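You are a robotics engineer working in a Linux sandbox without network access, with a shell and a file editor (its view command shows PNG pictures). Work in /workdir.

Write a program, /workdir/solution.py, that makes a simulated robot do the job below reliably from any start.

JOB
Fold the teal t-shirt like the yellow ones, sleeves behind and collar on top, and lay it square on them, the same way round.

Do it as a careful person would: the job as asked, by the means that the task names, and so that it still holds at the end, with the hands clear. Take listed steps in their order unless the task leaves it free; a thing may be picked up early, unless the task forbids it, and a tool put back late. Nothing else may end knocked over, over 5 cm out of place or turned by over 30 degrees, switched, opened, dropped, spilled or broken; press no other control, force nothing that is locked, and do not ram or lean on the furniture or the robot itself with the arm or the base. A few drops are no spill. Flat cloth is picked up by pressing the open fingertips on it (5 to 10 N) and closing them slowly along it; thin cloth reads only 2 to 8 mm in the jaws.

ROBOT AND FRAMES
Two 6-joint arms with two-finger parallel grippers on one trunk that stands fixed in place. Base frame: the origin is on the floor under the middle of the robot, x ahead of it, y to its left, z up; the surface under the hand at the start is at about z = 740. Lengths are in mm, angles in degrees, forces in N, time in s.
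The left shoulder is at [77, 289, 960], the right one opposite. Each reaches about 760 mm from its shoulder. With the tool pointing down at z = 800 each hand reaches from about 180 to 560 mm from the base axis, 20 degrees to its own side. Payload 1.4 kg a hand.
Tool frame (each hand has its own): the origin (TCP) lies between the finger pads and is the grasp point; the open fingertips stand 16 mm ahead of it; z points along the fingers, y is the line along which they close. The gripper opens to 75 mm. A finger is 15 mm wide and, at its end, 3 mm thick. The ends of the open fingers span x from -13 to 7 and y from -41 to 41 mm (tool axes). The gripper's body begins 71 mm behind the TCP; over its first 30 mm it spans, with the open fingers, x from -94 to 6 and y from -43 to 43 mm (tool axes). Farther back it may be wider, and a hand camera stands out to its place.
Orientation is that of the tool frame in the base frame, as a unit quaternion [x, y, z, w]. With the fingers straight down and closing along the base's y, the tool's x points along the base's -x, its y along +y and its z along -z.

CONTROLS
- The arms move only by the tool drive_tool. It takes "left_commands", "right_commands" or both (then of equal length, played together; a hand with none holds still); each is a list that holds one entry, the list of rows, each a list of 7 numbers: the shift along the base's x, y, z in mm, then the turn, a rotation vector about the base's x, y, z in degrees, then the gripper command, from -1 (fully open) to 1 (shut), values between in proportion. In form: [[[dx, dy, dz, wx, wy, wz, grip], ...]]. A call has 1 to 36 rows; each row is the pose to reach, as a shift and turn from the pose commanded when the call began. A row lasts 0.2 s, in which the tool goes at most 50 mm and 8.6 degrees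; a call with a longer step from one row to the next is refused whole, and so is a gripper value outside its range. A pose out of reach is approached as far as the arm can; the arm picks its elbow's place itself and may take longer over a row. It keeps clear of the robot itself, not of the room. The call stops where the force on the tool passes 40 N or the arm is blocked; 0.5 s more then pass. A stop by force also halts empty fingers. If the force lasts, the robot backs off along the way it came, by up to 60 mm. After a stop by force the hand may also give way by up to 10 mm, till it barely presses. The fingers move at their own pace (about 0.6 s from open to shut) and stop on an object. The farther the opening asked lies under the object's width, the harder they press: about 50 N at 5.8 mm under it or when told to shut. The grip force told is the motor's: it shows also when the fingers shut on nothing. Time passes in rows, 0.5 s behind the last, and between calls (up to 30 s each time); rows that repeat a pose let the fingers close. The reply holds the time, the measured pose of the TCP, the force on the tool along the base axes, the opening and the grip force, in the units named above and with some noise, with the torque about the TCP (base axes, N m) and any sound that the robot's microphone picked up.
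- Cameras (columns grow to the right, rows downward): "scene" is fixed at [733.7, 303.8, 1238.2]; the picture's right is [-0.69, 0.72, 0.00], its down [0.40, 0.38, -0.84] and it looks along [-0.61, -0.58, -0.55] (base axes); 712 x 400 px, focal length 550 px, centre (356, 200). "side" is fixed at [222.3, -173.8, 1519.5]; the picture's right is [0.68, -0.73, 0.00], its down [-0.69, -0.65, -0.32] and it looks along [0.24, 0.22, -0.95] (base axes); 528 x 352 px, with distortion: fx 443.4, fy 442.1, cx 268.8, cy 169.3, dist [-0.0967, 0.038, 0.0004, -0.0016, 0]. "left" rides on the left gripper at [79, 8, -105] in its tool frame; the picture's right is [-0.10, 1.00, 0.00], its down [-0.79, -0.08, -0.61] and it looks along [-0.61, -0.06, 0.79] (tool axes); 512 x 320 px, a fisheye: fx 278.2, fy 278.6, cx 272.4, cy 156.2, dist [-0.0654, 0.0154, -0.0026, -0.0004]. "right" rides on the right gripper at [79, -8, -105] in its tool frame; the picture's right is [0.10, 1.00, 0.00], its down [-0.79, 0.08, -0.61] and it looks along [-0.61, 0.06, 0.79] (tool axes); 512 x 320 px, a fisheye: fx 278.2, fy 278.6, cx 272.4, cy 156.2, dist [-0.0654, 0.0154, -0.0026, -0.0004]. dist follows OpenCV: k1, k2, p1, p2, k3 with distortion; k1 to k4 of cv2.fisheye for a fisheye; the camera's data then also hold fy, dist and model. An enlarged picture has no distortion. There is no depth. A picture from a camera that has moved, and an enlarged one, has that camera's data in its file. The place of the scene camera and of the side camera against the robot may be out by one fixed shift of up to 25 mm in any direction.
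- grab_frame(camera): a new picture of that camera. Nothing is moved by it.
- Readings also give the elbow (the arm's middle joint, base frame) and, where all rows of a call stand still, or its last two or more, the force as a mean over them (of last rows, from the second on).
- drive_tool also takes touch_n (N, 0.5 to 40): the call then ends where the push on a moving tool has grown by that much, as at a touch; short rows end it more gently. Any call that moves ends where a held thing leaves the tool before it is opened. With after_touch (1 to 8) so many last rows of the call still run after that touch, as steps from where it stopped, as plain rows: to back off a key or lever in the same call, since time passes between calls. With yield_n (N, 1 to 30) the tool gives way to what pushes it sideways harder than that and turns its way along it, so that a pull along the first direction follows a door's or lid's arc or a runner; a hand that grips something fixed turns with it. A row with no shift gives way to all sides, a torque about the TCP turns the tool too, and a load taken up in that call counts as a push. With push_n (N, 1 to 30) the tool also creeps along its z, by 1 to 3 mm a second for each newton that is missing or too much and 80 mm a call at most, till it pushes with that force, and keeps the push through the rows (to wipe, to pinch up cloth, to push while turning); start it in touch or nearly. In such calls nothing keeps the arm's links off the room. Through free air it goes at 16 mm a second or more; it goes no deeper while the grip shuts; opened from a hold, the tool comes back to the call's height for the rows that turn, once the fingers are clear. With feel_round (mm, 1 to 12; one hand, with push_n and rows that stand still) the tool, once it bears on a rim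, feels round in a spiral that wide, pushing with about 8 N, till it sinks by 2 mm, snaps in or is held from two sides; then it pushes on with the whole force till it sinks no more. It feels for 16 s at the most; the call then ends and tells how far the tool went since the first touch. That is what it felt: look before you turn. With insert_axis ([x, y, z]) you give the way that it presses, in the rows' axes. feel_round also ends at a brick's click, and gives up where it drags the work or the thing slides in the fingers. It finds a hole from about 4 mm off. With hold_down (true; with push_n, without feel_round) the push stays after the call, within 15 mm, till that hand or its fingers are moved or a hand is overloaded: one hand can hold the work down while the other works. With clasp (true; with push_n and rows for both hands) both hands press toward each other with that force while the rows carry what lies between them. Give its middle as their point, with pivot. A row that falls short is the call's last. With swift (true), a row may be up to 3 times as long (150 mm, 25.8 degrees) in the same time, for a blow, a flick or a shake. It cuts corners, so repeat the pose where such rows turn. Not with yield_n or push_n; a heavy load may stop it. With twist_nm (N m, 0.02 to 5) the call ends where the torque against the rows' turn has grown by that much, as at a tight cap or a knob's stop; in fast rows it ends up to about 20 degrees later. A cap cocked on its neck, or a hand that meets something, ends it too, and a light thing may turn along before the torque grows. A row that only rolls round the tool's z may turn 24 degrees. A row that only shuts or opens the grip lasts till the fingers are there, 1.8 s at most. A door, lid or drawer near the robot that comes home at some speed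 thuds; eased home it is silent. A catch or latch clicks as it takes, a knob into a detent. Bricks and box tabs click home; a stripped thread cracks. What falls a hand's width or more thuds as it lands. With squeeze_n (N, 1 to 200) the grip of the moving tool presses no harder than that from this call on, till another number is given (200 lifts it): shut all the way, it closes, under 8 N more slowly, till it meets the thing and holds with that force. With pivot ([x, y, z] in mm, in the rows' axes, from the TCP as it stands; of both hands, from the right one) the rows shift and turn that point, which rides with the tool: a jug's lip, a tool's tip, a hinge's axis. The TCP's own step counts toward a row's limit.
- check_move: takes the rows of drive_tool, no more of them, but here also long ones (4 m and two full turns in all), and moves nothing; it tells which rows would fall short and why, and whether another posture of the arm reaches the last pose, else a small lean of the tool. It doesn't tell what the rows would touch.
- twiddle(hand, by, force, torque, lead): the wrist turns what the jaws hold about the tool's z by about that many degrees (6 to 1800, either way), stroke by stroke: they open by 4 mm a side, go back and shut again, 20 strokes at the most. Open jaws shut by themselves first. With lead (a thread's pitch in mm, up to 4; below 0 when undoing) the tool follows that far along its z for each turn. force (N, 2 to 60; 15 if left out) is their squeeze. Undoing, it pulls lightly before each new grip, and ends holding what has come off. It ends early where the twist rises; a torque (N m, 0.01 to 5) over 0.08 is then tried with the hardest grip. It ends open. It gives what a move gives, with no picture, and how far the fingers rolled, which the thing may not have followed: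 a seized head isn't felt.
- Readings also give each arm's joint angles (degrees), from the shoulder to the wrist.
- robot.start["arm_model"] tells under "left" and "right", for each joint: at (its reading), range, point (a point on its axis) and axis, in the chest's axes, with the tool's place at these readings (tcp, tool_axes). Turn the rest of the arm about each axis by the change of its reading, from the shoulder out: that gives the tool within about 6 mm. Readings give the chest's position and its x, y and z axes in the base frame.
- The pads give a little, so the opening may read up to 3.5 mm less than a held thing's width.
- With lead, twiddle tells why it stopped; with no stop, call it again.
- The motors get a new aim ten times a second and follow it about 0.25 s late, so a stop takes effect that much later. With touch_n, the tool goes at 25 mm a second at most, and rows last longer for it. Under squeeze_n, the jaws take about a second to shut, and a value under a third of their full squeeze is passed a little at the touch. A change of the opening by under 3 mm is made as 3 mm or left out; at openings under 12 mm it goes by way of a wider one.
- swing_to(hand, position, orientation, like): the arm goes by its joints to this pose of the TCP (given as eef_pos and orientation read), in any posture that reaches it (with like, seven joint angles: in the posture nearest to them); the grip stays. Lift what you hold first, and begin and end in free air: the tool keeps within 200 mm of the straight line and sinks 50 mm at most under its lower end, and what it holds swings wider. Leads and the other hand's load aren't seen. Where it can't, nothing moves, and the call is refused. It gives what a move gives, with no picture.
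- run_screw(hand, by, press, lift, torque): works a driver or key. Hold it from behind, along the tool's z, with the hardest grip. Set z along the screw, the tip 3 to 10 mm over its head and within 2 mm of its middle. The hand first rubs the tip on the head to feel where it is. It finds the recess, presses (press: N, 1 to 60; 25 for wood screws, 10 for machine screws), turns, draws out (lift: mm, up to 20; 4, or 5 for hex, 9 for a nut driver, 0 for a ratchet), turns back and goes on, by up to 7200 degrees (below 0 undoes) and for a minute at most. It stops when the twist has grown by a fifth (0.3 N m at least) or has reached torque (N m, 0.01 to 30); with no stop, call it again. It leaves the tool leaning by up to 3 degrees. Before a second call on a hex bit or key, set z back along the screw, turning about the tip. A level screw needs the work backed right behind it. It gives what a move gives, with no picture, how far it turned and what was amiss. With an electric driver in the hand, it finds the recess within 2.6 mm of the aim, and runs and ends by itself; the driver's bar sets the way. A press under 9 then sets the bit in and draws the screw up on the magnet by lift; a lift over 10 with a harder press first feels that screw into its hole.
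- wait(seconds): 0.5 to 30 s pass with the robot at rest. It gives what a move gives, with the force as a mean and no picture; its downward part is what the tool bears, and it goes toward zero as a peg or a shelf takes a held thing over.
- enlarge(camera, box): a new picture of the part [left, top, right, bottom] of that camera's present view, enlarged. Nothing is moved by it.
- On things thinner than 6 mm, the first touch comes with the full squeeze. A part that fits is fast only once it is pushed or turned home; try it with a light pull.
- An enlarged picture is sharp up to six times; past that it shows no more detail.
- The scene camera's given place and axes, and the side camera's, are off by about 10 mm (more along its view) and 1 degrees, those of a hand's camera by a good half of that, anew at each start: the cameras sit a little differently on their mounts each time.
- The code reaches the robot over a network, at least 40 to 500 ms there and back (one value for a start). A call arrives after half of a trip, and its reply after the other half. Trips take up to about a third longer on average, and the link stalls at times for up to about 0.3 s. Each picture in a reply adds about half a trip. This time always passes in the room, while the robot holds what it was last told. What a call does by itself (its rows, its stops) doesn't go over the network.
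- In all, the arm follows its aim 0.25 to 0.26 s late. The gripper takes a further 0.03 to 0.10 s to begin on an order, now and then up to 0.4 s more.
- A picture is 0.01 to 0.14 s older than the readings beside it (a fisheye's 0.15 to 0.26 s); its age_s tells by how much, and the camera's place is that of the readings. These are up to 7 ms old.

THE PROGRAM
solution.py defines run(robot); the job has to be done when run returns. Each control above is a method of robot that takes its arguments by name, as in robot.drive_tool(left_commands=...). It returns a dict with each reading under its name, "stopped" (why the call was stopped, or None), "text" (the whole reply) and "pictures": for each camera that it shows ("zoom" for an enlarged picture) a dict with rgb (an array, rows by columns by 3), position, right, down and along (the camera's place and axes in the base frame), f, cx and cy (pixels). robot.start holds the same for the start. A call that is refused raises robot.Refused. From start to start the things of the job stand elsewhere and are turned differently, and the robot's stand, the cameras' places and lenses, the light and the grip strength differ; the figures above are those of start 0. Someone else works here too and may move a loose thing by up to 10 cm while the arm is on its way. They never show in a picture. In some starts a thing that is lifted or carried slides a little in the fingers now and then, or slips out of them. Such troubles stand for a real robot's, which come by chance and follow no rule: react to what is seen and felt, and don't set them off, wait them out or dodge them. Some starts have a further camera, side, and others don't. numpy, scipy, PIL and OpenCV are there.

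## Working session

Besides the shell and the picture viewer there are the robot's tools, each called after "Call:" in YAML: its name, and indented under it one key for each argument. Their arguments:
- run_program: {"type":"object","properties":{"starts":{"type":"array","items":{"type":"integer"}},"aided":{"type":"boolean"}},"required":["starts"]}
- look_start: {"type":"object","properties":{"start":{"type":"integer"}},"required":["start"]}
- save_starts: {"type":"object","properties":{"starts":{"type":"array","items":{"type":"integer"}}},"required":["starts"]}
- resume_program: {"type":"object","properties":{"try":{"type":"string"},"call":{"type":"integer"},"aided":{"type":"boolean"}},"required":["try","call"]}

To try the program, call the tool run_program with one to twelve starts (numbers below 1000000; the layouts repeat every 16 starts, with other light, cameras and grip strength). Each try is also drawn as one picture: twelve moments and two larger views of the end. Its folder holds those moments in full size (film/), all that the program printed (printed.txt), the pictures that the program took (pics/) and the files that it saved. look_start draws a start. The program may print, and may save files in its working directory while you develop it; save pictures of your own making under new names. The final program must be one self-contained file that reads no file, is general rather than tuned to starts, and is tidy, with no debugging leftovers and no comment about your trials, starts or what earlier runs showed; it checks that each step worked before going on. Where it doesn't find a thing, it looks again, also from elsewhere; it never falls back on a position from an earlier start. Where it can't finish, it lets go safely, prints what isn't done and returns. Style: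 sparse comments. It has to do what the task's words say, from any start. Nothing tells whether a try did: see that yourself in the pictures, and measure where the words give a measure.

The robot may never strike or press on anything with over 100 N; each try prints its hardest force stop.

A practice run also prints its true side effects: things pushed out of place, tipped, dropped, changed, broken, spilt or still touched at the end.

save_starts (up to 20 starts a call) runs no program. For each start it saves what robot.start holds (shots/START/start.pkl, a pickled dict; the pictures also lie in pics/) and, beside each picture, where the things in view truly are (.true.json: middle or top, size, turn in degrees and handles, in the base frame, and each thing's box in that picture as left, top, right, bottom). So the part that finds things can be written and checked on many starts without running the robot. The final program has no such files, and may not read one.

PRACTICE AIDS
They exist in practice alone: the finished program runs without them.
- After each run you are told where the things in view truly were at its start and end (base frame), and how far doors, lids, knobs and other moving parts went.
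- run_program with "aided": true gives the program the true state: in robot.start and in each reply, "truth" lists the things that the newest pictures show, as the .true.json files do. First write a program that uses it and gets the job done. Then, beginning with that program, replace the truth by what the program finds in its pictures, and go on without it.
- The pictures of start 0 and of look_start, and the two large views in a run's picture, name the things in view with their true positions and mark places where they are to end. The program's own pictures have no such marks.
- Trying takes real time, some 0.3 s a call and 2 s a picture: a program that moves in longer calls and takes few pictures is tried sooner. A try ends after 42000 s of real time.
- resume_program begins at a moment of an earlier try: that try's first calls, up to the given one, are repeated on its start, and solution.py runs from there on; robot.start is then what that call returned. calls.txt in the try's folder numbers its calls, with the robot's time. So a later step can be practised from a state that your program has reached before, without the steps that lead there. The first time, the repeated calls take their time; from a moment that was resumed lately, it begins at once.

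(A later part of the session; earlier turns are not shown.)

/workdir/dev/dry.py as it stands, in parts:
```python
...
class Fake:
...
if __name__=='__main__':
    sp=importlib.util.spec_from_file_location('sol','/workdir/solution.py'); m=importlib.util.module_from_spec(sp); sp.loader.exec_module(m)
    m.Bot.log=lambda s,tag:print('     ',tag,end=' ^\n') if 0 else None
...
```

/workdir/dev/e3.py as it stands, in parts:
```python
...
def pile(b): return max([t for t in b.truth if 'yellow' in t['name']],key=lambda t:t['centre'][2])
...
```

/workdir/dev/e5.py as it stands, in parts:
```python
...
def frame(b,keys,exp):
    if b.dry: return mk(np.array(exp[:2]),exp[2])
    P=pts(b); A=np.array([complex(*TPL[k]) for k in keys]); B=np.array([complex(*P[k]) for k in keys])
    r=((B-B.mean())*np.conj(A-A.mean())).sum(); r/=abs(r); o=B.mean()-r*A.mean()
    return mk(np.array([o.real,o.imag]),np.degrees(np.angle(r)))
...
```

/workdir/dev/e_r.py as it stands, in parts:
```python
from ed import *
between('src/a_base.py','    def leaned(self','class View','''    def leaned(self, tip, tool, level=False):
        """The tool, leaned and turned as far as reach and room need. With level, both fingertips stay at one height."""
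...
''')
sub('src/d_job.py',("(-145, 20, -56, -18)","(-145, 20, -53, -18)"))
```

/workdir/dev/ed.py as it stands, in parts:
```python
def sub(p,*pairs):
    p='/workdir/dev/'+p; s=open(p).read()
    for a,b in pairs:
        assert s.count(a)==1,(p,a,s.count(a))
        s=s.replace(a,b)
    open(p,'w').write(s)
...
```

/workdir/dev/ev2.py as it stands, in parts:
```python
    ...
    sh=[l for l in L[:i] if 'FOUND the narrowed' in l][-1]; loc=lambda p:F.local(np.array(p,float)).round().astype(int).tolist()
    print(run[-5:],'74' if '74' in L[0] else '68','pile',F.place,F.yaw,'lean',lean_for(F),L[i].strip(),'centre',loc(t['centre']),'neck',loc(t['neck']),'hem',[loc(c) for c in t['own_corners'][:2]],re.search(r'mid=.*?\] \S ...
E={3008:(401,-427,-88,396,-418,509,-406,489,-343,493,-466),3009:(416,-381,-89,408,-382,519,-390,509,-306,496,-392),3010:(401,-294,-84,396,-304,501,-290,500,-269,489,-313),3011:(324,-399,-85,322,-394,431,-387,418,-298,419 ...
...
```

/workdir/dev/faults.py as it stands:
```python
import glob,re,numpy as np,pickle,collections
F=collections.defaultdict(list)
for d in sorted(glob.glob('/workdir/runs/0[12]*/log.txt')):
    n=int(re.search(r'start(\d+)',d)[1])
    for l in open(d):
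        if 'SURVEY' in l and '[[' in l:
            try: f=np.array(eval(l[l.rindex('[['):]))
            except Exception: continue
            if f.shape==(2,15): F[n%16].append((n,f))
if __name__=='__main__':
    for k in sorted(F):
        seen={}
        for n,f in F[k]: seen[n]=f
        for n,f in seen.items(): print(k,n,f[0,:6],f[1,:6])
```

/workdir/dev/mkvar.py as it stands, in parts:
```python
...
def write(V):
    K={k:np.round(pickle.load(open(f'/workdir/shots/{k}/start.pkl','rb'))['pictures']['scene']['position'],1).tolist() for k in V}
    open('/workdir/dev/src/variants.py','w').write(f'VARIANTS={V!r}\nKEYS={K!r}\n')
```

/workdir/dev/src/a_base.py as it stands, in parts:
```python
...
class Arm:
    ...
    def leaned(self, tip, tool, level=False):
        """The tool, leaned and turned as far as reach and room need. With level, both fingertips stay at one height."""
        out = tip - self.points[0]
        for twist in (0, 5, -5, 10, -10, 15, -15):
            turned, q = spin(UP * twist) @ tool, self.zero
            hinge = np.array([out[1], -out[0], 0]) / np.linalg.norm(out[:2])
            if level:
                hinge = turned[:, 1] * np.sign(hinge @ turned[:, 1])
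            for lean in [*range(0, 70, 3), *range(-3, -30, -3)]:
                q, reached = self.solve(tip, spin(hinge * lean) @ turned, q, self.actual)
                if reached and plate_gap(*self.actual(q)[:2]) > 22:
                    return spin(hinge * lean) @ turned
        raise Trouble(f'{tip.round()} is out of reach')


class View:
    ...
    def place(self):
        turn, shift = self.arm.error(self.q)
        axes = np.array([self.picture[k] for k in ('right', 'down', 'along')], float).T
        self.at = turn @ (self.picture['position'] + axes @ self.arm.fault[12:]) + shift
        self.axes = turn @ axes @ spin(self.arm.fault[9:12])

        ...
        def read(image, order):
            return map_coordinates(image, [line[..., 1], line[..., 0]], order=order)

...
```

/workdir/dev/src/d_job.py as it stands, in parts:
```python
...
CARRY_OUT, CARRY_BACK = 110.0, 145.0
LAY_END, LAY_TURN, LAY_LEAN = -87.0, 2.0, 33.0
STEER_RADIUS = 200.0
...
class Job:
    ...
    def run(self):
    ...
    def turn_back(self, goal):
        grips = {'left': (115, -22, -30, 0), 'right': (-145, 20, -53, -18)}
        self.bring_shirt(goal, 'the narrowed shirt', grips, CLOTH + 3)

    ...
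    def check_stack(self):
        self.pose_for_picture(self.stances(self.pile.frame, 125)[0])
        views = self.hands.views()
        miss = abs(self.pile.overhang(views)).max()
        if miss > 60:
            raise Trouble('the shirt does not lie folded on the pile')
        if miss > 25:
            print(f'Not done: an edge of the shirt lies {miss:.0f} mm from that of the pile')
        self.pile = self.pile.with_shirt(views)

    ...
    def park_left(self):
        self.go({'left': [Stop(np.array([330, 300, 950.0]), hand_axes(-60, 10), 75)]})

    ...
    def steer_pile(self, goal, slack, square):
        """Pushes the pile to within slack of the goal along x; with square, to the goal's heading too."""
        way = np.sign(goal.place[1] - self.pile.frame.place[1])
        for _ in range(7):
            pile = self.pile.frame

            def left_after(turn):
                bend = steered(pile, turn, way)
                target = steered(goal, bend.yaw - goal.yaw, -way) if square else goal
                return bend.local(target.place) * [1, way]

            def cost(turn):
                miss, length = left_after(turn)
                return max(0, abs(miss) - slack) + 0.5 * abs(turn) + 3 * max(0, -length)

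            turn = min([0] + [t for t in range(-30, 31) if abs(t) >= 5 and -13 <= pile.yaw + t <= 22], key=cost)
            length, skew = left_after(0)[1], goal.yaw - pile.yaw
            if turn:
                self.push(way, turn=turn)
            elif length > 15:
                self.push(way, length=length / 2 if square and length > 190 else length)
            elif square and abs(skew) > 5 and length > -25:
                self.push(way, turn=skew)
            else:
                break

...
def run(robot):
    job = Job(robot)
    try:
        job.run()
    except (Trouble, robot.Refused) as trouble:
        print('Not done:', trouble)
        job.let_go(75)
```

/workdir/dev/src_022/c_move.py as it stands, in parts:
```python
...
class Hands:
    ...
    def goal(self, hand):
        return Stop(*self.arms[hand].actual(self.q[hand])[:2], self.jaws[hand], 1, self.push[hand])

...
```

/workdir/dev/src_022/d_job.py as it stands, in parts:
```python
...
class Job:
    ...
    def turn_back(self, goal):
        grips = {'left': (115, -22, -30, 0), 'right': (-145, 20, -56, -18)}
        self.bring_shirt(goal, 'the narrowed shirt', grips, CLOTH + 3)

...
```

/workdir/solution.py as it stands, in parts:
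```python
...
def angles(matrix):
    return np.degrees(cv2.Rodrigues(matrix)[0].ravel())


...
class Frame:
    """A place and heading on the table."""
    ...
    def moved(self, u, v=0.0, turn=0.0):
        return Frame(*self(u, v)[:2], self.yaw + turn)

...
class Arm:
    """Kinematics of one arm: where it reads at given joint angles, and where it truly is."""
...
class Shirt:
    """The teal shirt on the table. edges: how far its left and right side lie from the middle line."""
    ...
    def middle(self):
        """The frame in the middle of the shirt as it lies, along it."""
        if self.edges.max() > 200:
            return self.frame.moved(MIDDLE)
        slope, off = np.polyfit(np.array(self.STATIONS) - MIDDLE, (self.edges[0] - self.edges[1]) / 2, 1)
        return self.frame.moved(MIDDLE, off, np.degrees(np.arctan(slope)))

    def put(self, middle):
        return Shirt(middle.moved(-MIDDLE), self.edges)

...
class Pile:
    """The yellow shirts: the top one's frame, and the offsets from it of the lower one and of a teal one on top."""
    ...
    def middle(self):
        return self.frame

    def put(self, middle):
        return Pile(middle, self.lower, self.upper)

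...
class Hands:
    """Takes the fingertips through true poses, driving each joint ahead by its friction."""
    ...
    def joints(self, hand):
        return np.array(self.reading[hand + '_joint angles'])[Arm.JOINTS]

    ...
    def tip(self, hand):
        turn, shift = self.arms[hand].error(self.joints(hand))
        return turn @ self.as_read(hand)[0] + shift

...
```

```bash
cd /workdir/dev; python3 - <<'EOF'
from ed import *
sub('src/d_job.py',("LAY_END, LAY_TURN, LAY_LEAN = -87.0,","LAY_END, LAY_TURN, LAY_LEAN = -89.0,"))
EOF
./build.sh final; cat > dry6.py <<'EOF'
"""Dry runs with each layout's faults and noisy perception: reach, twists, gaps."""
import os, sys, importlib.util, numpy as np, io, contextlib
from dry import Fake
from faults import F
def go(i,seed):
    g=np.random.default_rng(seed*100+i)
    sp=importlib.util.spec_from_file_location('sol','/workdir/solution.py'); m=importlib.util.module_from_spec(sp); sp.loader.exec_module(m)
    f=Fake(i); d0=f.drive_tool
    def drive(**kw):
        r=d0(**kw); r['stopped']=None
        for h in m.HANDS: r[h+'_joint angles']=np.insert(f.q[h],2,0).tolist()
        return r
    f.drive_tool=drive
    T=[t for t in f.start['truth'] if 'teal' in t['name']][0]; P=[t for t in f.start['truth'] if 'yellow' in t['name'] and t['centre'][2]>760][0]
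    def ok(s,v,scales=None):
        k=0 if scales else 1; sh=isinstance(s,m.Shirt)
        r=s.put(s.middle().moved(*g.normal(0,k*(6 if sh else 4),2),g.normal(0,k*2.5))); r.match=1; return r
    m.Pile.with_shirt=lambda s,v:ok(s,v,1); m.Pile.overhang=lambda s,v:np.zeros(4); m.Shirt.seen=ok; m.Pile.seen=ok; m.Hands.views=lambda s,h=0:[]
    def cal(a,v,s):
        for x,fa in zip(a,F[i][g.integers(len(F[i]))][1]): x.fault[:]=fa+g.normal(0,1,15)*np.r_[.2,.3,.4,1,.4,.8,[0]*9]
        return s
    m.calibrate=cal
    m.best_match=lambda t,v:m.Shirt(m.Frame(T['own_corners'][1][0],T['centre'][1],0),match=1) if isinstance(t,m.Shirt) else m.Pile(m.Frame(*P['centre'][:2],P['yaw']+90),match=1)
    ld=m.Arm.leaned; LOG=[]
    def leaned(s,tip,tool,level=False):
        r=ld(s,tip,tool,level); a=m.angles(r@tool.T)
        tw=np.degrees(np.arctan2(*(r[:2,1][::-1]))-np.arctan2(*(tool[:2,1][::-1]))); tw=(tw+180)%360-180
        if (abs(a[2])>3 and not level or level and abs(tw)>3): 
            fr=sys._getframe(1); names=[]
            while fr: names.append(fr.f_code.co_name); fr=fr.f_back
            LOG.append(f"{names[names.index('run')-1]} {tip.round().astype(int).tolist()} {a.round().astype(int).tolist()}")
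        return r
    m.Arm.leaned=leaned
    b=io.StringIO()
    with contextlib.redirect_stdout(b): m.run(f)
    L=[l[:88] for l in b.getvalue().split('\n') if any(k in l for k in('Not done','Error','DRY'))]
    if L or LOG: print(i,seed,L,LOG[:3],flush=True)
for seed in map(int,sys.argv[1:]):
    for i in range(16): go(i,seed)
EOF
export OMP_NUM_THREADS=1; (GAP=18 timeout 560 python3 dry6.py 1 2 3 4 > /tmp/a.txt 2>&1 & GAP=18 timeout 560 python3 dry6.py 5 6 7 8 > /tmp/b.txt 2>&1; wait); cat /tmp/a.txt /tmp/b.txt | cut -c1-420
```

```text
1 1 ["DRY t=81.8 rows=34 ikerr=0 gap=(12, 'fore', 'wrist', 29) low=35 plate=64 qL=[ 10.  58.  "] []
3 1 ["DRY t=46.4 rows=15 ikerr=0 gap=(130, 'wrist', 'wrist', 14) low=63 plate=8 qL=[ 52.  18. ", "DRY t=48.4 rows=6 ikerr=0 gap=(116, 'wrist', 'wrist', 4) low=71 plate=5 qL=[ 56. -13. 15"] []
4 1 ["DRY t=46.2 rows=15 ikerr=0 gap=(137, 'wrist', 'wrist', 14) low=64 plate=2 qL=[ 50.  15. ", "DRY t=48.2 rows=6 ikerr=0 gap=(122, 'wrist', 'wrist', 4) low=73 plate=1 qL=[ 55. -18. 15", 'Not done: the pile could not be brought within reach'] []
5 1 ["DRY t=28.4 rows=32 ikerr=0 gap=(191, 'grip', 'wrist', 0) low=2 plate=131 qL=[-13.  20. 1"] []
6 1 ["DRY t=46.0 rows=15 ikerr=0 gap=(138, 'wrist', 'wrist', 14) low=63 plate=4 qL=[ 52.  17. ", "DRY t=48.0 rows=6 ikerr=0 gap=(123, 'wrist', 'wrist', 4) low=72 plate=2 qL=[ 56. -15. 15"] []
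8 1 ["DRY t=46.4 rows=15 ikerr=0 gap=(148, 'wrist', 'wrist', 14) low=60 plate=6 qL=[ 36.  11. ", "DRY t=48.4 rows=6 ikerr=0 gap=(133, 'wrist', 'wrist', 4) low=70 plate=4 qL=[ 41. -31. 16"] []
10 1 ["DRY t=46.4 rows=15 ikerr=0 gap=(133, 'wrist', 'wrist', 14) low=65 plate=-0 qL=[ 22.  11.", "DRY t=80.2 rows=27 ikerr=0 gap=(-6, 'fore', 'wrist', 22) low=48 plate=40 qL=[  9.  58.  ", "DRY t=161.0 rows=8 ikerr=0 gap=(13, 'wrist', 'wrist', 6) low=236 plate=126 qL=[ 51.  30.", "DRY t=165.8 rows=9 ikerr=0 gap=(1, 'grip', 'wrist', 7) low=207 plate=112 qL=[  1.  -3. 1", "DRY t=168.4 rows=9 ikerr=0 gap=(16, 'grip', '
15 1 ["DRY t=48.8 rows=6 ikerr=0 gap=(128, 'wrist', 'wrist', 4) low=71 plate=6 qL=[ 45. -27. 15"] []
1 2 ["DRY t=46.2 rows=15 ikerr=0 gap=(141, 'wrist', 'wrist', 14) low=62 plate=7 qL=[ 47.  15. ", "DRY t=48.2 rows=6 ikerr=0 gap=(125, 'wrist', 'wrist', 4) low=71 plate=5 qL=[ 52. -18. 15"] []
2 2 ["DRY t=81.4 rows=32 ikerr=0 gap=(14, 'fore', 'wrist', 27) low=35 plate=74 qL=[  8.  59.  "] []
4 2 ["DRY t=46.8 rows=15 ikerr=0 gap=(142, 'wrist', 'wrist', 14) low=63 plate=-0 qL=[ 54.  17.", "DRY t=48.8 rows=6 ikerr=0 gap=(129, 'wrist', 'wrist', 4) low=71 plate=-1 qL=[ 59. -14. 1"] []
5 2 ["DRY t=28.4 rows=32 ikerr=0 gap=(185, 'grip', 'wrist', 0) low=6 plate=126 qL=[-13.  19. 1"] []
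6 2 ["DRY t=46.4 rows=15 ikerr=0 gap=(142, 'wrist', 'wrist', 14) low=61 plate=7 qL=[ 50.  17. ", "DRY t=48.4 rows=6 ikerr=0 gap=(127, 'wrist', 'wrist', 4) low=70 plate=5 qL=[ 55. -16. 15"] []
7 2 ["DRY t=28.8 rows=33 ikerr=0 gap=(181, 'fore', 'wrist', 0) low=3 plate=58 qL=[-11.  18. 11"] []
10 2 ["DRY t=46.4 rows=15 ikerr=0 gap=(132, 'wrist', 'wrist', 14) low=66 plate=-1 qL=[ 19.   9.", "DRY t=81.2 rows=32 ikerr=0 gap=(4, 'fore', 'wrist', 27) low=49 plate=43 qL=[  9.  56.  5", "DRY t=161.2 rows=7 ikerr=0 gap=(11, 'wrist', 'wrist', 5) low=237 plate=127 qL=[ 53.  28.", "DRY t=166.0 rows=9 ikerr=0 gap=(5, 'grip', 'wrist', 7) low=209 plate=99 qL=[  1.  -4. 11", "DRY t=173.0 rows=7 ikerr=0 gap=(17, 'grip', '
12 2 ["DRY t=46.4 rows=15 ikerr=0 gap=(131, 'wrist', 'wrist', 14) low=62 plate=7 qL=[ 42.  15. ", "DRY t=48.4 rows=6 ikerr=0 gap=(117, 'wrist', 'wrist', 4) low=71 plate=5 qL=[ 46. -26. 15"] []
2 3 ["DRY t=81.2 rows=28 ikerr=0 gap=(15, 'fore', 'wrist', 23) low=35 plate=77 qL=[  9.  58.  "] []
3 3 ["DRY t=80.6 rows=28 ikerr=0 gap=(15, 'fore', 'wrist', 23) low=35 plate=62 qL=[ 10.  57.  "] []
4 3 ["DRY t=46.2 rows=15 ikerr=0 gap=(145, 'wrist', 'wrist', 14) low=64 plate=3 qL=[ 51.  15. ", "DRY t=48.2 rows=6 ikerr=0 gap=(130, 'wrist', 'wrist', 4) low=73 plate=1 qL=[ 56. -17. 15"] []
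5 3 ["DRY t=28.4 rows=32 ikerr=0 gap=(190, 'grip', 'wrist', 0) low=2 plate=130 qL=[-13.  20. 1"] []
6 3 ["DRY t=46.4 rows=15 ikerr=0 gap=(133, 'wrist', 'wrist', 14) low=63 plate=3 qL=[ 51.  14. ", "DRY t=48.4 rows=6 ikerr=0 gap=(117, 'wrist', 'wrist', 4) low=72 plate=2 qL=[ 56. -16. 15"] []
10 3 ["DRY t=46.4 rows=15 ikerr=0 gap=(136, 'wrist', 'wrist', 14) low=68 plate=-0 qL=[ 19.   8.", "DRY t=82.0 rows=34 ikerr=0 gap=(3, 'fore', 'wrist', 29) low=48 plate=45 qL=[  9.  56.  5", "DRY t=147.4 rows=7 ikerr=0 gap=(14, 'wrist', 'wrist', 5) low=236 plate=126 qL=[ 53.  30."] []
12 3 ["DRY t=81.8 rows=32 ikerr=0 gap=(17, 'fore', 'wrist', 27) low=31 plate=78 qL=[ 10.  57.  "] []
15 3 ["DRY t=47.0 rows=15 ikerr=0 gap=(144, 'wrist', 'wrist', 14) low=58 plate=3 qL=[ 41.  12. ", "DRY t=49.0 rows=6 ikerr=0 gap=(130, 'wrist', 'wrist', 4) low=69 plate=1 qL=[ 47. -29. 15", "DRY t=81.4 rows=30 ikerr=0 gap=(16, 'cam', 'wrist', 18) low=33 plate=83 qL=[  9.  56.  5"] []
3 4 ["DRY t=46.4 rows=15 ikerr=0 gap=(127, 'wrist', 'wrist', 14) low=63 plate=7 qL=[ 52.  18. ", "DRY t=48.4 rows=6 ikerr=0 gap=(112, 'wrist', 'wrist', 4) low=71 plate=5 qL=[ 57. -13. 15"] []
4 4 ["DRY t=46.0 rows=15 ikerr=0 gap=(135, 'wrist', 'wrist', 14) low=68 plate=-0 qL=[ 52.  16.", "DRY t=48.0 rows=6 ikerr=0 gap=(120, 'wrist', 'wrist', 4) low=76 plate=-1 qL=[ 57. -17. 1"] []
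7 4 ["DRY t=81.4 rows=32 ikerr=0 gap=(17, 'fore', 'wrist', 27) low=33 plate=69 qL=[ 10.  57.  "] []
8 4 ["DRY t=48.6 rows=6 ikerr=0 gap=(117, 'wrist', 'wrist', 4) low=72 plate=8 qL=[ 43. -27. 15", "DRY t=81.6 rows=32 ikerr=0 gap=(16, 'fore', 'wrist', 27) low=36 plate=71 qL=[  9.  58.  "] []
10 4 ["DRY t=46.6 rows=15 ikerr=0 gap=(134, 'wrist', 'wrist', 12) low=69 plate=2 qL=[ 18.   7. ", "DRY t=48.6 rows=6 ikerr=0 gap=(127, 'wrist', 'wrist', 3) low=77 plate=7 qL=[ 20. -33. 15", "DRY t=81.0 rows=30 ikerr=0 gap=(0, 'fore', 'wrist', 25) low=51 plate=34 qL=[  9.  56.  5", "DRY t=147.6 rows=7 ikerr=0 gap=(11, 'wrist', 'wrist', 5) low=237 plate=127 qL=[ 52.  31."] ['fetch_pile [323, -196, 753] [0, 0, 5]', 'fet
13 4 ["DRY t=46.6 rows=15 ikerr=0 gap=(141, 'wrist', 'wrist', 14) low=59 plate=7 qL=[ 38.  12. ", "DRY t=48.6 rows=6 ikerr=0 gap=(126, 'wrist', 'wrist', 4) low=69 plate=5 qL=[ 43. -28. 15", "DRY t=127.6 rows=19 ikerr=0 gap=(39, 'grip', 'grip', 10) low=115 plate=5 qL=[ 68.  22. 1"] []
1 5 ["DRY t=48.4 rows=6 ikerr=0 gap=(119, 'wrist', 'wrist', 4) low=72 plate=8 qL=[ 54. -14. 15", "DRY t=81.4 rows=32 ikerr=0 gap=(16, 'fore', 'wrist', 27) low=35 plate=69 qL=[ 10.  58.  "] []
2 5 ["DRY t=82.2 rows=34 ikerr=0 gap=(12, 'fore', 'wrist', 29) low=35 plate=75 qL=[  9.  59.  "] []
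4 5 ["DRY t=46.4 rows=15 ikerr=0 gap=(148, 'wrist', 'wrist', 14) low=63 plate=1 qL=[ 51.  15. ", "DRY t=48.4 rows=6 ikerr=0 gap=(133, 'wrist', 'wrist', 4) low=72 plate=0 qL=[ 56. -18. 15"] []
6 5 ["DRY t=46.2 rows=15 ikerr=0 gap=(141, 'wrist', 'wrist', 14) low=63 plate=5 qL=[ 50.  16. ", "DRY t=48.2 rows=6 ikerr=0 gap=(126, 'wrist', 'wrist', 4) low=71 plate=3 qL=[ 55. -16. 15"] []
10 5 ["DRY t=46.6 rows=15 ikerr=0 gap=(136, 'wrist', 'wrist', 12) low=69 plate=-0 qL=[ 17.   7.", "DRY t=80.8 rows=30 ikerr=0 gap=(0, 'fore', 'wrist', 25) low=48 plate=35 qL=[  9.  57.  5", "DRY t=161.0 rows=8 ikerr=0 gap=(16, 'wrist', 'wrist', 6) low=234 plate=124 qL=[ 51.  35."] []
15 5 ["DRY t=46.6 rows=15 ikerr=0 gap=(143, 'wrist', 'wrist', 14) low=64 plate=6 qL=[ 40.  12. ", "DRY t=48.6 rows=6 ikerr=0 gap=(129, 'wrist', 'wrist', 4) low=74 plate=4 qL=[ 45. -28. 15"] []
3 6 ["DRY t=81.2 rows=32 ikerr=0 gap=(16, 'fore', 'wrist', 27) low=35 plate=63 qL=[ 11.  57.  "] []
4 6 ["DRY t=46.4 rows=15 ikerr=0 gap=(136, 'wrist', 'wrist', 14) low=65 plate=-2 qL=[ 54.  17.", "DRY t=48.4 rows=6 ikerr=0 gap=(121, 'wrist', 'wrist', 4) low=73 plate=-3 qL=[ 59. -15. 1"] []
6 6 ["DRY t=46.2 rows=15 ikerr=0 gap=(143, 'wrist', 'wrist', 14) low=62 plate=4 qL=[ 50.  17. ", "DRY t=48.2 rows=6 ikerr=0 gap=(128, 'wrist', 'wrist', 4) low=71 plate=2 qL=[ 55. -17. 15"] []
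7 6 [] ['fetch_pile [311, -196, 753] [0, 0, 5]', 'fetch_pile [311, -196, 753] [0, 0, 5]']
10 6 ["DRY t=46.6 rows=15 ikerr=0 gap=(139, 'wrist', 'wrist', 14) low=68 plate=-0 qL=[ 18.   8.", "DRY t=81.4 rows=32 ikerr=0 gap=(5, 'fore', 'wrist', 27) low=50 plate=40 qL=[  9.  56.  5"] []
1 7 ["DRY t=80.8 rows=32 ikerr=0 gap=(13, 'fore', 'wrist', 27) low=36 plate=58 qL=[ 10.  58.  "] []
4 7 ["DRY t=46.4 rows=15 ikerr=0 gap=(142, 'wrist', 'wrist', 14) low=62 plate=0 qL=[ 52.  17. ", "DRY t=48.4 rows=6 ikerr=0 gap=(128, 'wrist', 'wrist', 4) low=71 plate=-1 qL=[ 57. -17. 1"] []
6 7 ["DRY t=46.6 rows=15 ikerr=0 gap=(134, 'wrist', 'wrist', 14) low=64 plate=6 qL=[ 49.  15. ", "DRY t=48.6 rows=6 ikerr=0 gap=(118, 'wrist', 'wrist', 4) low=73 plate=4 qL=[ 54. -18. 15"] []
10 7 ["DRY t=46.6 rows=15 ikerr=0 gap=(138, 'wrist', 'wrist', 14) low=70 plate=-0 qL=[ 17.   6.", "DRY t=81.4 rows=32 ikerr=0 gap=(7, 'fore', 'wrist', 27) low=45 plate=41 qL=[  9.  56.  5", "DRY t=147.6 rows=7 ikerr=0 gap=(15, 'wrist', 'wrist', 5) low=234 plate=124 qL=[ 51.  32."] []
12 7 ["DRY t=46.2 rows=15 ikerr=0 gap=(133, 'wrist', 'wrist', 14) low=58 plate=6 qL=[ 36.  13. ", "DRY t=48.2 rows=6 ikerr=0 gap=(120, 'wrist', 'wrist', 4) low=69 plate=5 qL=[ 41. -32. 16"] []
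13 7 ["DRY t=168.0 rows=19 ikerr=0 gap=(48, 'grip', 'grip', 8) low=116 plate=6 qL=[ 69.  29. 11"] []
1 8 ["DRY t=80.8 rows=32 ikerr=0 gap=(17, 'fore', 'wrist', 27) low=32 plate=63 qL=[ 10.  58.  "] []
4 8 ["DRY t=46.8 rows=15 ikerr=0 gap=(135, 'wrist', 'wrist', 14) low=66 plate=1 qL=[ 51.  17. ", "DRY t=48.8 rows=6 ikerr=0 gap=(120, 'wrist', 'wrist', 4) low=74 plate=-1 qL=[ 56. -18. 1"] []
6 8 ["DRY t=48.6 rows=6 ikerr=0 gap=(126, 'wrist', 'wrist', 4) low=71 plate=6 qL=[ 55. -14. 15"] []
8 8 ["DRY t=48.8 rows=6 ikerr=0 gap=(127, 'wrist', 'wrist', 4) low=71 plate=8 qL=[ 42. -27. 15"] []
10 8 ["DRY t=46.6 rows=15 ikerr=0 gap=(134, 'wrist', 'wrist', 14) low=72 plate=-1 qL=[ 17.   5.", "DRY t=82.0 rows=34 ikerr=0 gap=(11, 'fore', 'wrist', 29) low=47 plate=38 qL=[  9.  54.  ", "DRY t=147.6 rows=7 ikerr=0 gap=(10, 'wrist', 'wrist', 5) low=236 plate=126 qL=[ 53.  29."] ['fetch_pile [324, -195, 753] [0, 0, 5]', 'fetch_pile [324, -195, 753] [0, 0, 5]']
12 8 ["DRY t=48.4 rows=6 ikerr=0 gap=(119, 'wrist', 'wrist', 4) low=69 plate=6 qL=[ 41. -32. 16"] []
13 8 ["DRY t=48.4 rows=6 ikerr=0 gap=(133, 'wrist', 'wrist', 4) low=68 plate=7 qL=[ 41. -29. 16"] []
```

```bash
cd /workdir/dev; python3 - <<'EOF'
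from ed import *
sub('src/d_job.py',("(-145, 20, -53, -18)","(-145, 20, -56, -18)"))
sub('src/a_base.py',("(0, 5, -5, 10, -10, 15, -15)","(0, 2, -2, 4, -4, 8, -8, 15, -15)"))
s=open('dry6.py').read()
s=s.replace("    b=io.StringIO()\n","""    if os.environ.get('V'):
        p0=m.Job.push
        def push(s,way,**k): print('PUSH',s.pile.frame.place.round(),round(s.pile.frame.yaw),way,{a:round(b) for a,b in k.items()}); return p0(s,way,**k)
        m.Job.push=push; sp0=m.Job.steer_pile
        def steer(s,goal,*a): print('GOAL',goal.place.round()); sp0(s,goal,*a); print('END',s.pile.frame.place.round(),round(s.pile.frame.yaw))
        m.Job.steer_pile=steer; return m.run(f)
    b=io.StringIO()
""").replace("    for i in range(16): go(i,seed)","    for i in eval(os.environ.get('L','range(16)')): go(i,seed)")
open('dry6.py','w').write(s)
EOF
./build.sh final; export OMP_NUM_THREADS=1; V=1 L=[4,10] GAP=18 python3 dry6.py 1 | cut -c1-220
```

```text
DRY t=46.2 rows=15 ikerr=0 gap=(137, 'wrist', 'wrist', 14) low=64 plate=2 qL=[ 50.  15. 161. -19. 114. -45.] qR=[ 50.  19. 155. -16. 112. -45.]
DRY t=48.2 rows=6 ikerr=0 gap=(122, 'wrist', 'wrist', 4) low=73 plate=1 qL=[ 55. -18. 152.  22. 116. -40.] qR=[ 55. -10. 148.  20. 114. -40.]
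GOAL [ 387. -124.]
PUSH [ 334. -370.] 4 1.0 {'turn': -7}
PUSH [ 335. -353.] 2 1.0 {'turn': -6}
PUSH [ 333. -336.] 3 1.0 {'turn': -8}
PUSH [ 335. -318.] 1 1.0 {'turn': -5}
PUSH [ 342. -303.] -1 1.0 {'turn': -5}
PUSH [ 338. -294.] -2 1.0 {'turn': -5}
PUSH [ 335. -287.] -2 1.0 {'turn': -5}
END [ 333. -274.] -11
Not done: the pile could not be brought within reach
DRY t=46.4 rows=15 ikerr=0 gap=(133, 'wrist', 'wrist', 14) low=65 plate=-0 qL=[ 22.  11. 171. -26. 100. -68.] qR=[ 68.  26. 137.  -4. 122. -22.]
DRY t=80.2 rows=27 ikerr=0 gap=(7, 'fore', 'wrist', 22) low=40 plate=41 qL=[  9.  58.  50.  58.  83. -21.] qR=[ 45.  33. 101.  30.  68. 105.]
GOAL [ 387. -115.]
PUSH [ 322. -272.] 1 1.0 {'turn': -13}
PUSH [ 323. -232.] -6 1.0 {'turn': -7}
PUSH [ 323. -213.] -12 1.0 {'length': 110}
END [338. -97.] -16
DRY t=161.2 rows=8 ikerr=0 gap=(13, 'wrist', 'wrist', 6) low=236 plate=126 qL=[ 51.  30.  69.  82.  90. -26.] qR=[ 32.  -5. 109.  67.  94. -46.]
GOAL [ 317. -272.]
PUSH [338. -97.] -16 -1.0 {'turn': 5}
DRY t=166.0 rows=9 ikerr=0 gap=(1, 'grip', 'wrist', 7) low=207 plate=112 qL=[  1.  -3. 110.  66.  80. -57.] qR=[ 60.  54.  47.  77.  97. -15.]
DRY t=168.6 rows=9 ikerr=0 gap=(16, 'grip', 'wrist', 0) low=74 plate=97 qL=[  1.  -3. 110.  66.  80. -57.] qR=[ 59.  60.  62.  57.  96. -16.]
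DRY t=173.0 rows=7 ikerr=0 gap=(14, 'grip', 'wrist', 5) low=80 plate=88 qL=[  1.  -3. 110.  66.  80. -57.] qR=[ 61.  45.  57.  73.  98. -17.]
PUSH [ 336. -106.] -13 -1.0 {'length': 117}
PUSH [ 306. -227.] -10 -1.0 {'turn': 12}
END [ 308. -259.] -1
```

```bash
cd /workdir/dev; python3 - <<'EOF'
from ed import *
sub('src/d_job.py',("np.array([330, 300, 950.0])","np.array([330, 330, 950.0])"),
("        for _ in range(7):\n            pile = self.pile.frame","        for pushes in range(10):\n            pile = self.pile.frame"),
("max(0, abs(miss) - slack) + 0.5","max(0, abs(miss) - slack - 2 * pushes) + 0.5"),
('"""Pushes the pile to within slack of the goal along x; with square, to the goal\'s heading too."""','"""Pushes the pile to about within slack of the goal along x; with square, to the goal\'s heading too."""'))
s=open('dry6.py').read()
s=s.replace("    b=io.StringIO()\n","""    p1=m.Job.push; N=[0]
    def push1(s,way,turn=0.0,length=0.0): N[0]+=1; return p1(s,way,turn+1.5*np.sign(turn),length)
    m.Job.push=push1; END=[]; sp1=m.Job.steer_pile
    def steer1(s,goal,*a): N[0]=0; sp1(s,goal,*a); END.append((N[0],*(s.pile.frame.place-goal.place).round().astype(int).tolist(),round(s.pile.frame.yaw-goal.yaw)))
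    m.Job.steer_pile=steer1
    b=io.StringIO()
""").replace("('Not done','Error','DRY'))]","('Not done','Error','DRY')) and not ('DRY t=4' in l and 'wrist' in l)]").replace("    if L or LOG: print(i,seed,L,LOG[:3],flush=True)","    print(i,seed,END,[l[:62] for l in L],LOG[:2],flush=True)")
open('dry6.py','w').write(s)
EOF
./build.sh final; export OMP_NUM_THREADS=1; (GAP=15 timeout 560 python3 dry6.py 1 2 3 4 > /tmp/a.txt 2>&1 & GAP=15 timeout 560 python3 dry6.py 5 6 7 8 > /tmp/b.txt 2>&1; wait); cat /tmp/a.txt /tmp/b.txt | sort -n | cut -c1-260
```

```text
0 1 [(1, -4, 6, 5), (4, -9, 10, -4)] [] []
0 2 [(1, -8, 0, 2), (2, -2, -4, 1)] [] []
0 3 [(1, -15, -2, 4), (2, 10, 0, 1)] [] []
0 4 [(1, -23, -3, 9), (3, 11, -6, 1)] [] []
0 5 [(1, -28, -5, 1), (3, 8, 17, 1)] [] []
0 6 [(1, -12, 1, 7), (3, -4, 3, -2)] [] []
0 7 [(1, 2, 5, 4), (2, 11, 6, 4)] [] []
0 8 [(1, -17, -1, 5), (4, 5, 0, -3)] [] []
1 1 [(1, 30, 6, 1), (2, -9, -6, 3)] ["DRY t=81.8 rows=34 ikerr=0 gap=(13, 'fore', 'wrist', 29) low=3"] []
1 2 [(1, 22, 4, 6), (4, 16, -21, -3)] [] []
1 3 [(1, 22, 4, 1), (3, -7, -14, 4)] [] []
1 4 [(1, 19, -1, -1), (3, 3, 13, 1)] [] []
1 5 [(2, 12, -3, 2), (5, -19, -7, 3)] [] []
1 6 [(2, 33, 2, -1), (2, 2, 11, 5)] [] []
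1 7 [(1, 24, -1, 3), (3, 9, 7, 1)] ["DRY t=80.8 rows=32 ikerr=0 gap=(13, 'fore', 'wrist', 27) low=3"] []
1 8 [(2, 27, 0, 2), (2, -8, 0, 0)] [] []
2 1 [(1, 21, 3, 2), (1, 12, 6, 3)] [] []
2 2 [(1, -8, -1, 10), (1, 2, -3, 4)] [] []
2 3 [(1, -3, -6, 5), (1, 5, -2, -3)] [] []
2 4 [(1, 10, 2, 8), (2, 1, 12, -5)] [] []
2 5 [(1, -9, -7, 5), (1, -7, 2, -2)] ["DRY t=82.2 rows=34 ikerr=0 gap=(12, 'fore', 'wrist', 29) low=3"] []
2 6 [(1, 2, 4, 5), (1, -2, -2, -2)] [] []
2 7 [(1, -8, -10, 6), (1, -15, 0, 4)] [] []
2 8 [(1, 1, 6, 5), (1, 5, 3, 0)] [] []
3 1 [(1, -41, -1, 4), (3, 7, 9, -3)] [] []
3 2 [(3, -38, 2, -2), (3, 6, 4, 4)] [] []
3 3 [(3, -9, 6, -10), (3, 0, 0, -1)] [] []
3 4 [(3, -23, 7, -6), (2, 11, 15, -14)] [] []
3 5 [(3, -9, -4, -9), (3, 6, -4, 0)] [] []
3 6 [(2, -31, 9, -4), (3, -19, -1, -5)] [] []
3 7 [(3, -20, -2, -1), (4, 6, 5, 3)] [] []
3 8 [(3, -22, -3, -11), (3, 15, 9, -5)] [] []
4 1 [(5, -39, -1, 0), (4, -9, 20, -4)] [] []
4 2 [(2, -38, 6, -6), (3, -20, 18, -2)] [] []
4 3 [(3, -7, 7, -5), (3, -10, 8, 1)] [] []
4 4 [(2, -42, -3, -3), (4, 7, -7, 2)] [] []
4 5 [(2, -32, 3, -3), (3, 11, 5, -2)] [] []
4 6 [(2, -45, 4, 0), (3, 6, 14, -4)] [] []
4 7 [(2, -50, 0, 0), (3, -9, 5, 1)] [] []
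4 8 [(2, -36, 1, -2), (4, 6, -5, 0)] [] []
5 1 [(2, 54, 23, 21), (2, -2, -14, -6)] ["DRY t=28.4 rows=32 ikerr=0 gap=(191, 'grip', 'wrist', 0) low=2"] []
5 2 [(2, 62, 28, 21), (3, -1, 8, 0)] ["DRY t=28.4 rows=32 ikerr=0 gap=(185, 'grip', 'wrist', 0) low=6"] []
5 3 [(2, 83, 28, 15), (2, -4, 7, 3)] ["DRY t=28.4 rows=32 ikerr=0 gap=(190, 'grip', 'wrist', 0) low=2"] []
5 4 [(2, 59, 23, 20), (2, 0, -18, -2)] [] []
5 5 [(2, 60, 30, 25), (3, 14, 11, 0)] [] []
5 6 [(2, 57, 28, 19), (2, 7, -6, -3)] [] []
5 7 [(3, 75, 33, 23), (2, 10, 3, 5)] [] []
5 8 [(2, 71, 24, 15), (4, -22, -27, -1)] [] []
6 1 [(1, -4, 1, -2), (4, -8, -12, -1)] [] []
6 2 [(1, 11, 3, -10), (3, -8, 2, 2)] [] []
6 3 [(1, -5, 7, -5), (3, 8, 9, -4)] [] []
6 4 [(1, -14, 9, -9), (4, -6, 14, -5)] [] []
6 5 [(1, -23, 0, -4), (3, -11, 0, 1)] [] []
6 6 [(1, -1, 3, -8), (2, 6, 0, -1)] [] []
6 7 [(1, -7, 4, -11), (3, -21, -16, 0)] [] []
6 8 [(1, -27, 6, 2), (3, -6, 3, 1)] [] []
7 1 [(2, -55, 13, -16), (2, 3, -7, -1)] [] []
7 2 [(2, -54, 10, -13), (2, 4, 16, 2)] ["DRY t=28.8 rows=33 ikerr=0 gap=(181, 'fore', 'wrist', 0) low=3"] []
7 3 [(2, -33, 12, -14), (2, 15, 1, -4)] [] []
7 4 [(2, -53, 9, -17), (2, -11, -6, 0)] [] []
7 5 [(2, -57, 12, -17), (2, -21, 1, 3)] [] []
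7 6 [(3, -41, 13, -17), (2, 8, -6, 1)] [] ['fetch_pile [311, -194, 753] [0, 0, 8]', 'fetch_pile [311, -194, 753] [0, 0, 8]']
7 7 [(2, -56, 2, -10), (1, 7, 24, -4)] [] []
7 8 [(2, -55, 10, -13), (2, 0, -3, -3)] [] []
8 1 [(2, 29, 0, -2), (1, -15, 17, 4)] [] []
8 2 [(2, 41, -5, -6), (1, -5, 7, -2)] [] []
8 3 [(2, 34, 3, 4), (2, 13, 11, 3)] [] []
8 4 [(2, 29, 6, 1), (3, -2, 1, 0)] [] []
8 5 [(3, 27, 2, 2), (2, 5, 1, 0)] [] []
8 6 [(2, 33, 5, 4), (2, 10, 5, -2)] [] []
8 7 [(3, 27, 5, 8), (3, 8, -29, 2)] [] []
8 8 [(2, 19, 2, 3), (2, 7, -15, 3)] [] []
9 1 [(1, -8, 2, -5), (2, -7, 5, -2)] [] []
9 2 [(1, -27, 1, 2), (4, -20, -18, -3)] [] []
9 3 [(2, -6, 1, -3), (3, -2, -5, 3)] [] []
9 4 [(1, -24, 1, 0), (2, -1, 13, -4)] [] []
9 5 [(1, -38, -1, 3), (2, 14, -1, 2)] [] []
9 6 [(1, -14, -4, -1), (3, 21, -3, -7)] [] []
9 7 [(1, 5, 5, -3), (3, -3, 4, 2)] [] []
9 8 [(1, -14, -1, -1), (3, -5, 12, 0)] [] []
10 1 [(3, -47, 18, -17), (3, -6, 7, -1)] ["DRY t=80.2 rows=27 ikerr=0 gap=(7, 'fore', 'wrist', 22) low=40", "DRY t=161.2 rows=8 ikerr=0 gap=(14, 'wrist', 'wrist', 6) low=2"] ['fetch_pile [324, -198, 753] [4, -11, 4]', 'fetch_pile [324, -198, 753] [4, -11, 4]']
10 2 [(2, -47, 12, -7), (2, 0, -14, -1)] ["DRY t=81.2 rows=32 ikerr=0 gap=(9, 'fore', 'wrist', 27) low=46", "DRY t=146.2 rows=7 ikerr=0 gap=(11, 'wrist', 'wrist', 5) low=2"] []
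10 3 [(2, -48, 6, -11), (2, -1, -3, -4)] ["DRY t=82.0 rows=34 ikerr=0 gap=(9, 'fore', 'wrist', 29) low=45"] []
10 4 [(2, -39, 12, -13), (3, -3, -10, 0)] ["DRY t=81.0 rows=30 ikerr=0 gap=(10, 'upper', 'cam', 25) low=44", "DRY t=147.8 rows=7 ikerr=0 gap=(11, 'wrist', 'wrist', 5) low=2"] ['fetch_pile [323, -195, 753] [0, 0, 8]', 'fetch_pile [323, -195, 753] [0, 0, 8]']
10 5 [(3, -32, 3, -13), (2, 11, 5, 3)] ["DRY t=80.8 rows=30 ikerr=0 gap=(13, 'fore', 'wrist', 25) low=3"] []
10 6 [(2, -33, 7, -10), (2, -14, 4, -1)] ["DRY t=81.4 rows=32 ikerr=0 gap=(14, 'upper', 'cam', 27) low=35"] []
10 7 [(2, -32, 13, -10), (2, 1, -9, 1)] [] []
10 8 [(2, -43, 6, -10), (2, 11, 0, 1)] ["DRY t=148.2 rows=7 ikerr=0 gap=(11, 'wrist', 'wrist', 5) low=2"] ['fetch_pile [325, -194, 753] [1, -3, 4]', 'fetch_pile [325, -194, 753] [1, -3, 4]']
11 1 [(1, 10, -9, -6), (2, 2, 8, 3)] [] []
11 2 [(1, -7, -4, -6), (3, 4, -29, 0)] [] []
11 3 [(1, -27, -5, -1), (2, -11, 6, 3)] [] []
11 4 [(1, 8, 1, -14), (3, -6, 17, -3)] [] []
11 5 [(1, -5, 1, -5), (2, 0, 9, -4)] [] []
11 6 [(1, -2, -3, -8), (2, -8, 2, 4)] [] []
11 7 [(1, -5, -7, -4), (2, 2, 9, -3)] [] []
11 8 [(1, -7, -4, -5), (2, 6, -4, 3)] [] []
12 1 [(1, 17, -1, -4), (3, -15, 6, -2)] [] []
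12 2 [(1, 16, -4, -1), (2, -14, 26, -4)] [] []
12 3 [(1, -7, -6, 5), (2, 8, 7, 0)] [] []
12 4 [(1, -6, -7, 7), (2, -5, 8, 0)] [] []
12 5 [(1, -5, -3, 4), (2, -3, 5, 2)] [] []
12 6 [(1, 17, -5, 0), (3, 22, 3, -3)] [] []
12 7 [(1, 12, 0, -3), (2, -6, 1, 2)] [] []
12 8 [(1, 14, -6, 7), (3, 6, 12, -4)] [] []
13 1 [(2, -38, 1, 8), (2, 9, 6, 2)] [] []
13 2 [(2, -10, 5, 0), (2, 9, 6, 3)] [] []
13 3 [(2, -31, -5, 9), (2, 12, -8, 1)] [] []
13 4 [(1, -31, -4, 10), (3, 16, 17, 0)] ["DRY t=127.6 rows=19 ikerr=0 gap=(39, 'grip', 'grip', 10) low=1"] []
13 5 [(2, -30, 1, 2), (2, -3, -15, -2)] [] []
13 6 [(2, -30, -8, 6), (3, -3, -7, 0)] [] []
13 7 [(2, -39, -11, 16), (3, 4, 3, -2)] ["DRY t=140.4 rows=19 ikerr=0 gap=(48, 'grip', 'grip', 10) low=1"] []
13 8 [(2, -35, -5, 3), (2, 9, 1, -2)] [] []
14 1 [(1, -16, 0, -6), (2, -2, 3, -3)] [] []
14 2 [(1, -34, 6, 2), (2, 9, 9, 3)] [] []
14 3 [(1, -13, -9, -7), (3, -8, 6, -3)] [] []
14 4 [(1, -23, 2, -5), (3, -17, 2, 3)] [] []
14 5 [(1, -18, 10, -2), (3, 11, -12, -3)] [] []
14 6 [(1, -24, 8, -5), (2, -5, 7, -1)] [] []
14 7 [(1, -11, -1, 3), (4, 2, -27, 2)] [] []
14 8 [(1, -19, 0, 1), (3, 19, 0, -1)] [] []
15 1 [(2, -40, -6, 6), (2, 20, 0, 1)] [] []
15 2 [(2, -35, -1, 1), (3, 3, -3, -3)] [] []
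15 3 [(2, -25, -3, -1), (2, 4, 2, 2)] [] []
15 4 [(3, -33, -5, -5), (2, 7, 4, -2)] [] []
15 5 [(2, -41, -2, 2), (2, -6, 2, 0)] [] []
15 6 [(2, -39, 1, 6), (3, 4, -1, -3)] [] []
15 7 [(2, -39, 3, 3), (4, 7, 9, 1)] [] []
15 8 [(2, -17, -2, -3), (3, 7, 3, -1)] [] []
```

```bash
cd /workdir; for s in 3023 3016; do cat runs/022_start$s/calls.txt | awk '{printf "%s:%s%s ", $1,$2,substr($4,1,1)}'; echo; done; head -3 runs/022_start3023/calls.txt; ls runs/022_start3023/film
```

```text
1:2.5d 2:2.6g 3:2.8g 4:5.5d 5:5.5g 6:5.7g 7:9.4d 8:9.5g 9:9.7g 10:12.2d 11:12.3g 12:12.5g 13:14.2d 14:14.3g 15:14.5g 16:16.4d 17:16.5g 18:16.7g 19:26.4d 20:26.5g 21:26.7g 22:31.2d 23:31.3g 24:31.5g 25:35.9d 26:36.0g 27:36.2g 28:38.6d 29:45.8d 30:50.4d 31:50.5g 32:50.7g 33:52.9d 34:53.0g 35:53.1g 36:55.6d 37:55.7g 38:55.9g 39:58.0d 40:61.1d 41:63.9d 42:67.6d 43:69.4d 44:71.5d 45:71.6g 46:71.7g 47:73.7d 48:73.8g 49:73.9g 50:76.1d 51:77.9d 52:80.9d 53:84.0d 54:85.8d 55:87.6d 56:87.7g 57:87.9g 58:92.7d 59:92.8g 60:92.9g 61:95.1d 62:102.3d 63:106.9d 64:107.1g 65:107.2g 66:108.8d 67:112.0d 68:112.1g 69:115.5d 70:115.6g 71:118.1d 72:120.1d 73:122.0d 74:125.4d 75:125.5g 76:129.2d 77:129.3g 78:131.8d 79:136.3d 80:138.1d 81:141.5d 82:141.6g 83:145.2d 84:145.3g 85:145.4g 86:145.7g 87:146.8d 88:146.9g 89:147.0g 90:149.7d 91:151.6d 92:156.6d 93:159.3d 94:163.8d 95:165.6d 96:167.8d 97:168.0g 98:168.2g 99:170.3d 100:172.5d 101:172.7g 102:175.2d 103:176.3d 104:178.2d 105:179.0s 106:182.6d 107:182.7g 108:186.4d 109:186.5g 110:189.1d 111:191.9d 112:193.7d 113:197.2d 114:197.3g 115:201.6d 116:201.7g 117:204.2d 118:206.3d 119:208.3d 120:211.8d 121:211.9g 122:215.5d 123:215.6g 124:218.2d 125:220.2d 126:222.0d 127:225.2d 128:225.3g 129:228.9d 130:229.0g 131:231.6d 132:233.6d 133:235.5d 134:239.1d 135:239.2g 
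1:2.3d 2:2.5g 3:2.7g 4:5.7d 5:5.9g 6:6.1g 7:10.0d 8:10.2g 9:10.4g 10:13.0d 11:13.2g 12:13.5g 13:15.4d 14:15.5g 15:15.8g 16:17.8d 17:17.9g 18:18.2g 19:27.7d 20:27.9g 21:28.1g 22:30.6d 23:37.9d 24:42.6d 25:42.8g 26:43.0g 27:45.1d 28:45.2g 29:45.5g 30:47.9d 31:51.2d 32:54.1d 33:57.9d 34:59.8d 35:61.8d 36:62.0g 37:62.3g 38:64.3d 39:64.5g 40:64.7g 41:67.0d 42:68.9d 43:72.0d 44:75.3d 45:77.2d 46:79.1d 47:79.3g 48:79.5g 49:84.4d 50:84.6g 51:84.8g 52:87.1d 53:94.8d 54:99.5d 55:99.7g 56:99.9g 57:101.6d 58:105.0d 59:105.1g 60:108.8d 61:108.9g 62:111.5d 63:113.6d 64:115.7d 65:119.2d 66:119.4g 67:123.2d 68:123.3g 69:126.0d 70:129.7d 71:131.6d 72:135.1d 73:135.2g 74:138.8d 75:139.0g 76:139.3g 77:139.6g 78:140.8d 79:140.9g 80:141.2g 81:143.9d 82:146.2d 83:151.5d 84:154.2d 85:158.7d 86:160.6d 87:163.1d 88:163.3g 89:163.5g 90:165.7d 91:168.2d 92:168.4g 93:171.1d 94:173.2d 95:175.1d 96:178.6d 97:178.8g 98:182.6d 99:182.8g 100:185.4d 101:188.3d 102:190.4d 103:194.0d 104:194.2g 105:198.1d 106:198.2g 107:200.8d 108:203.8d 109:205.8d 110:209.3d 111:209.5g 
1 2.5 s drive_tool
2 2.6 s grab_frame
3 2.8 s grab_frame
00_0s.png
01_26s.png
02_39s.png
03_58s.png
04_76s.png
05_93s.png
06_115s.png
07_129s.png
08_157s.png
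09_186s.png
10_208s.png
11_239s.png
```

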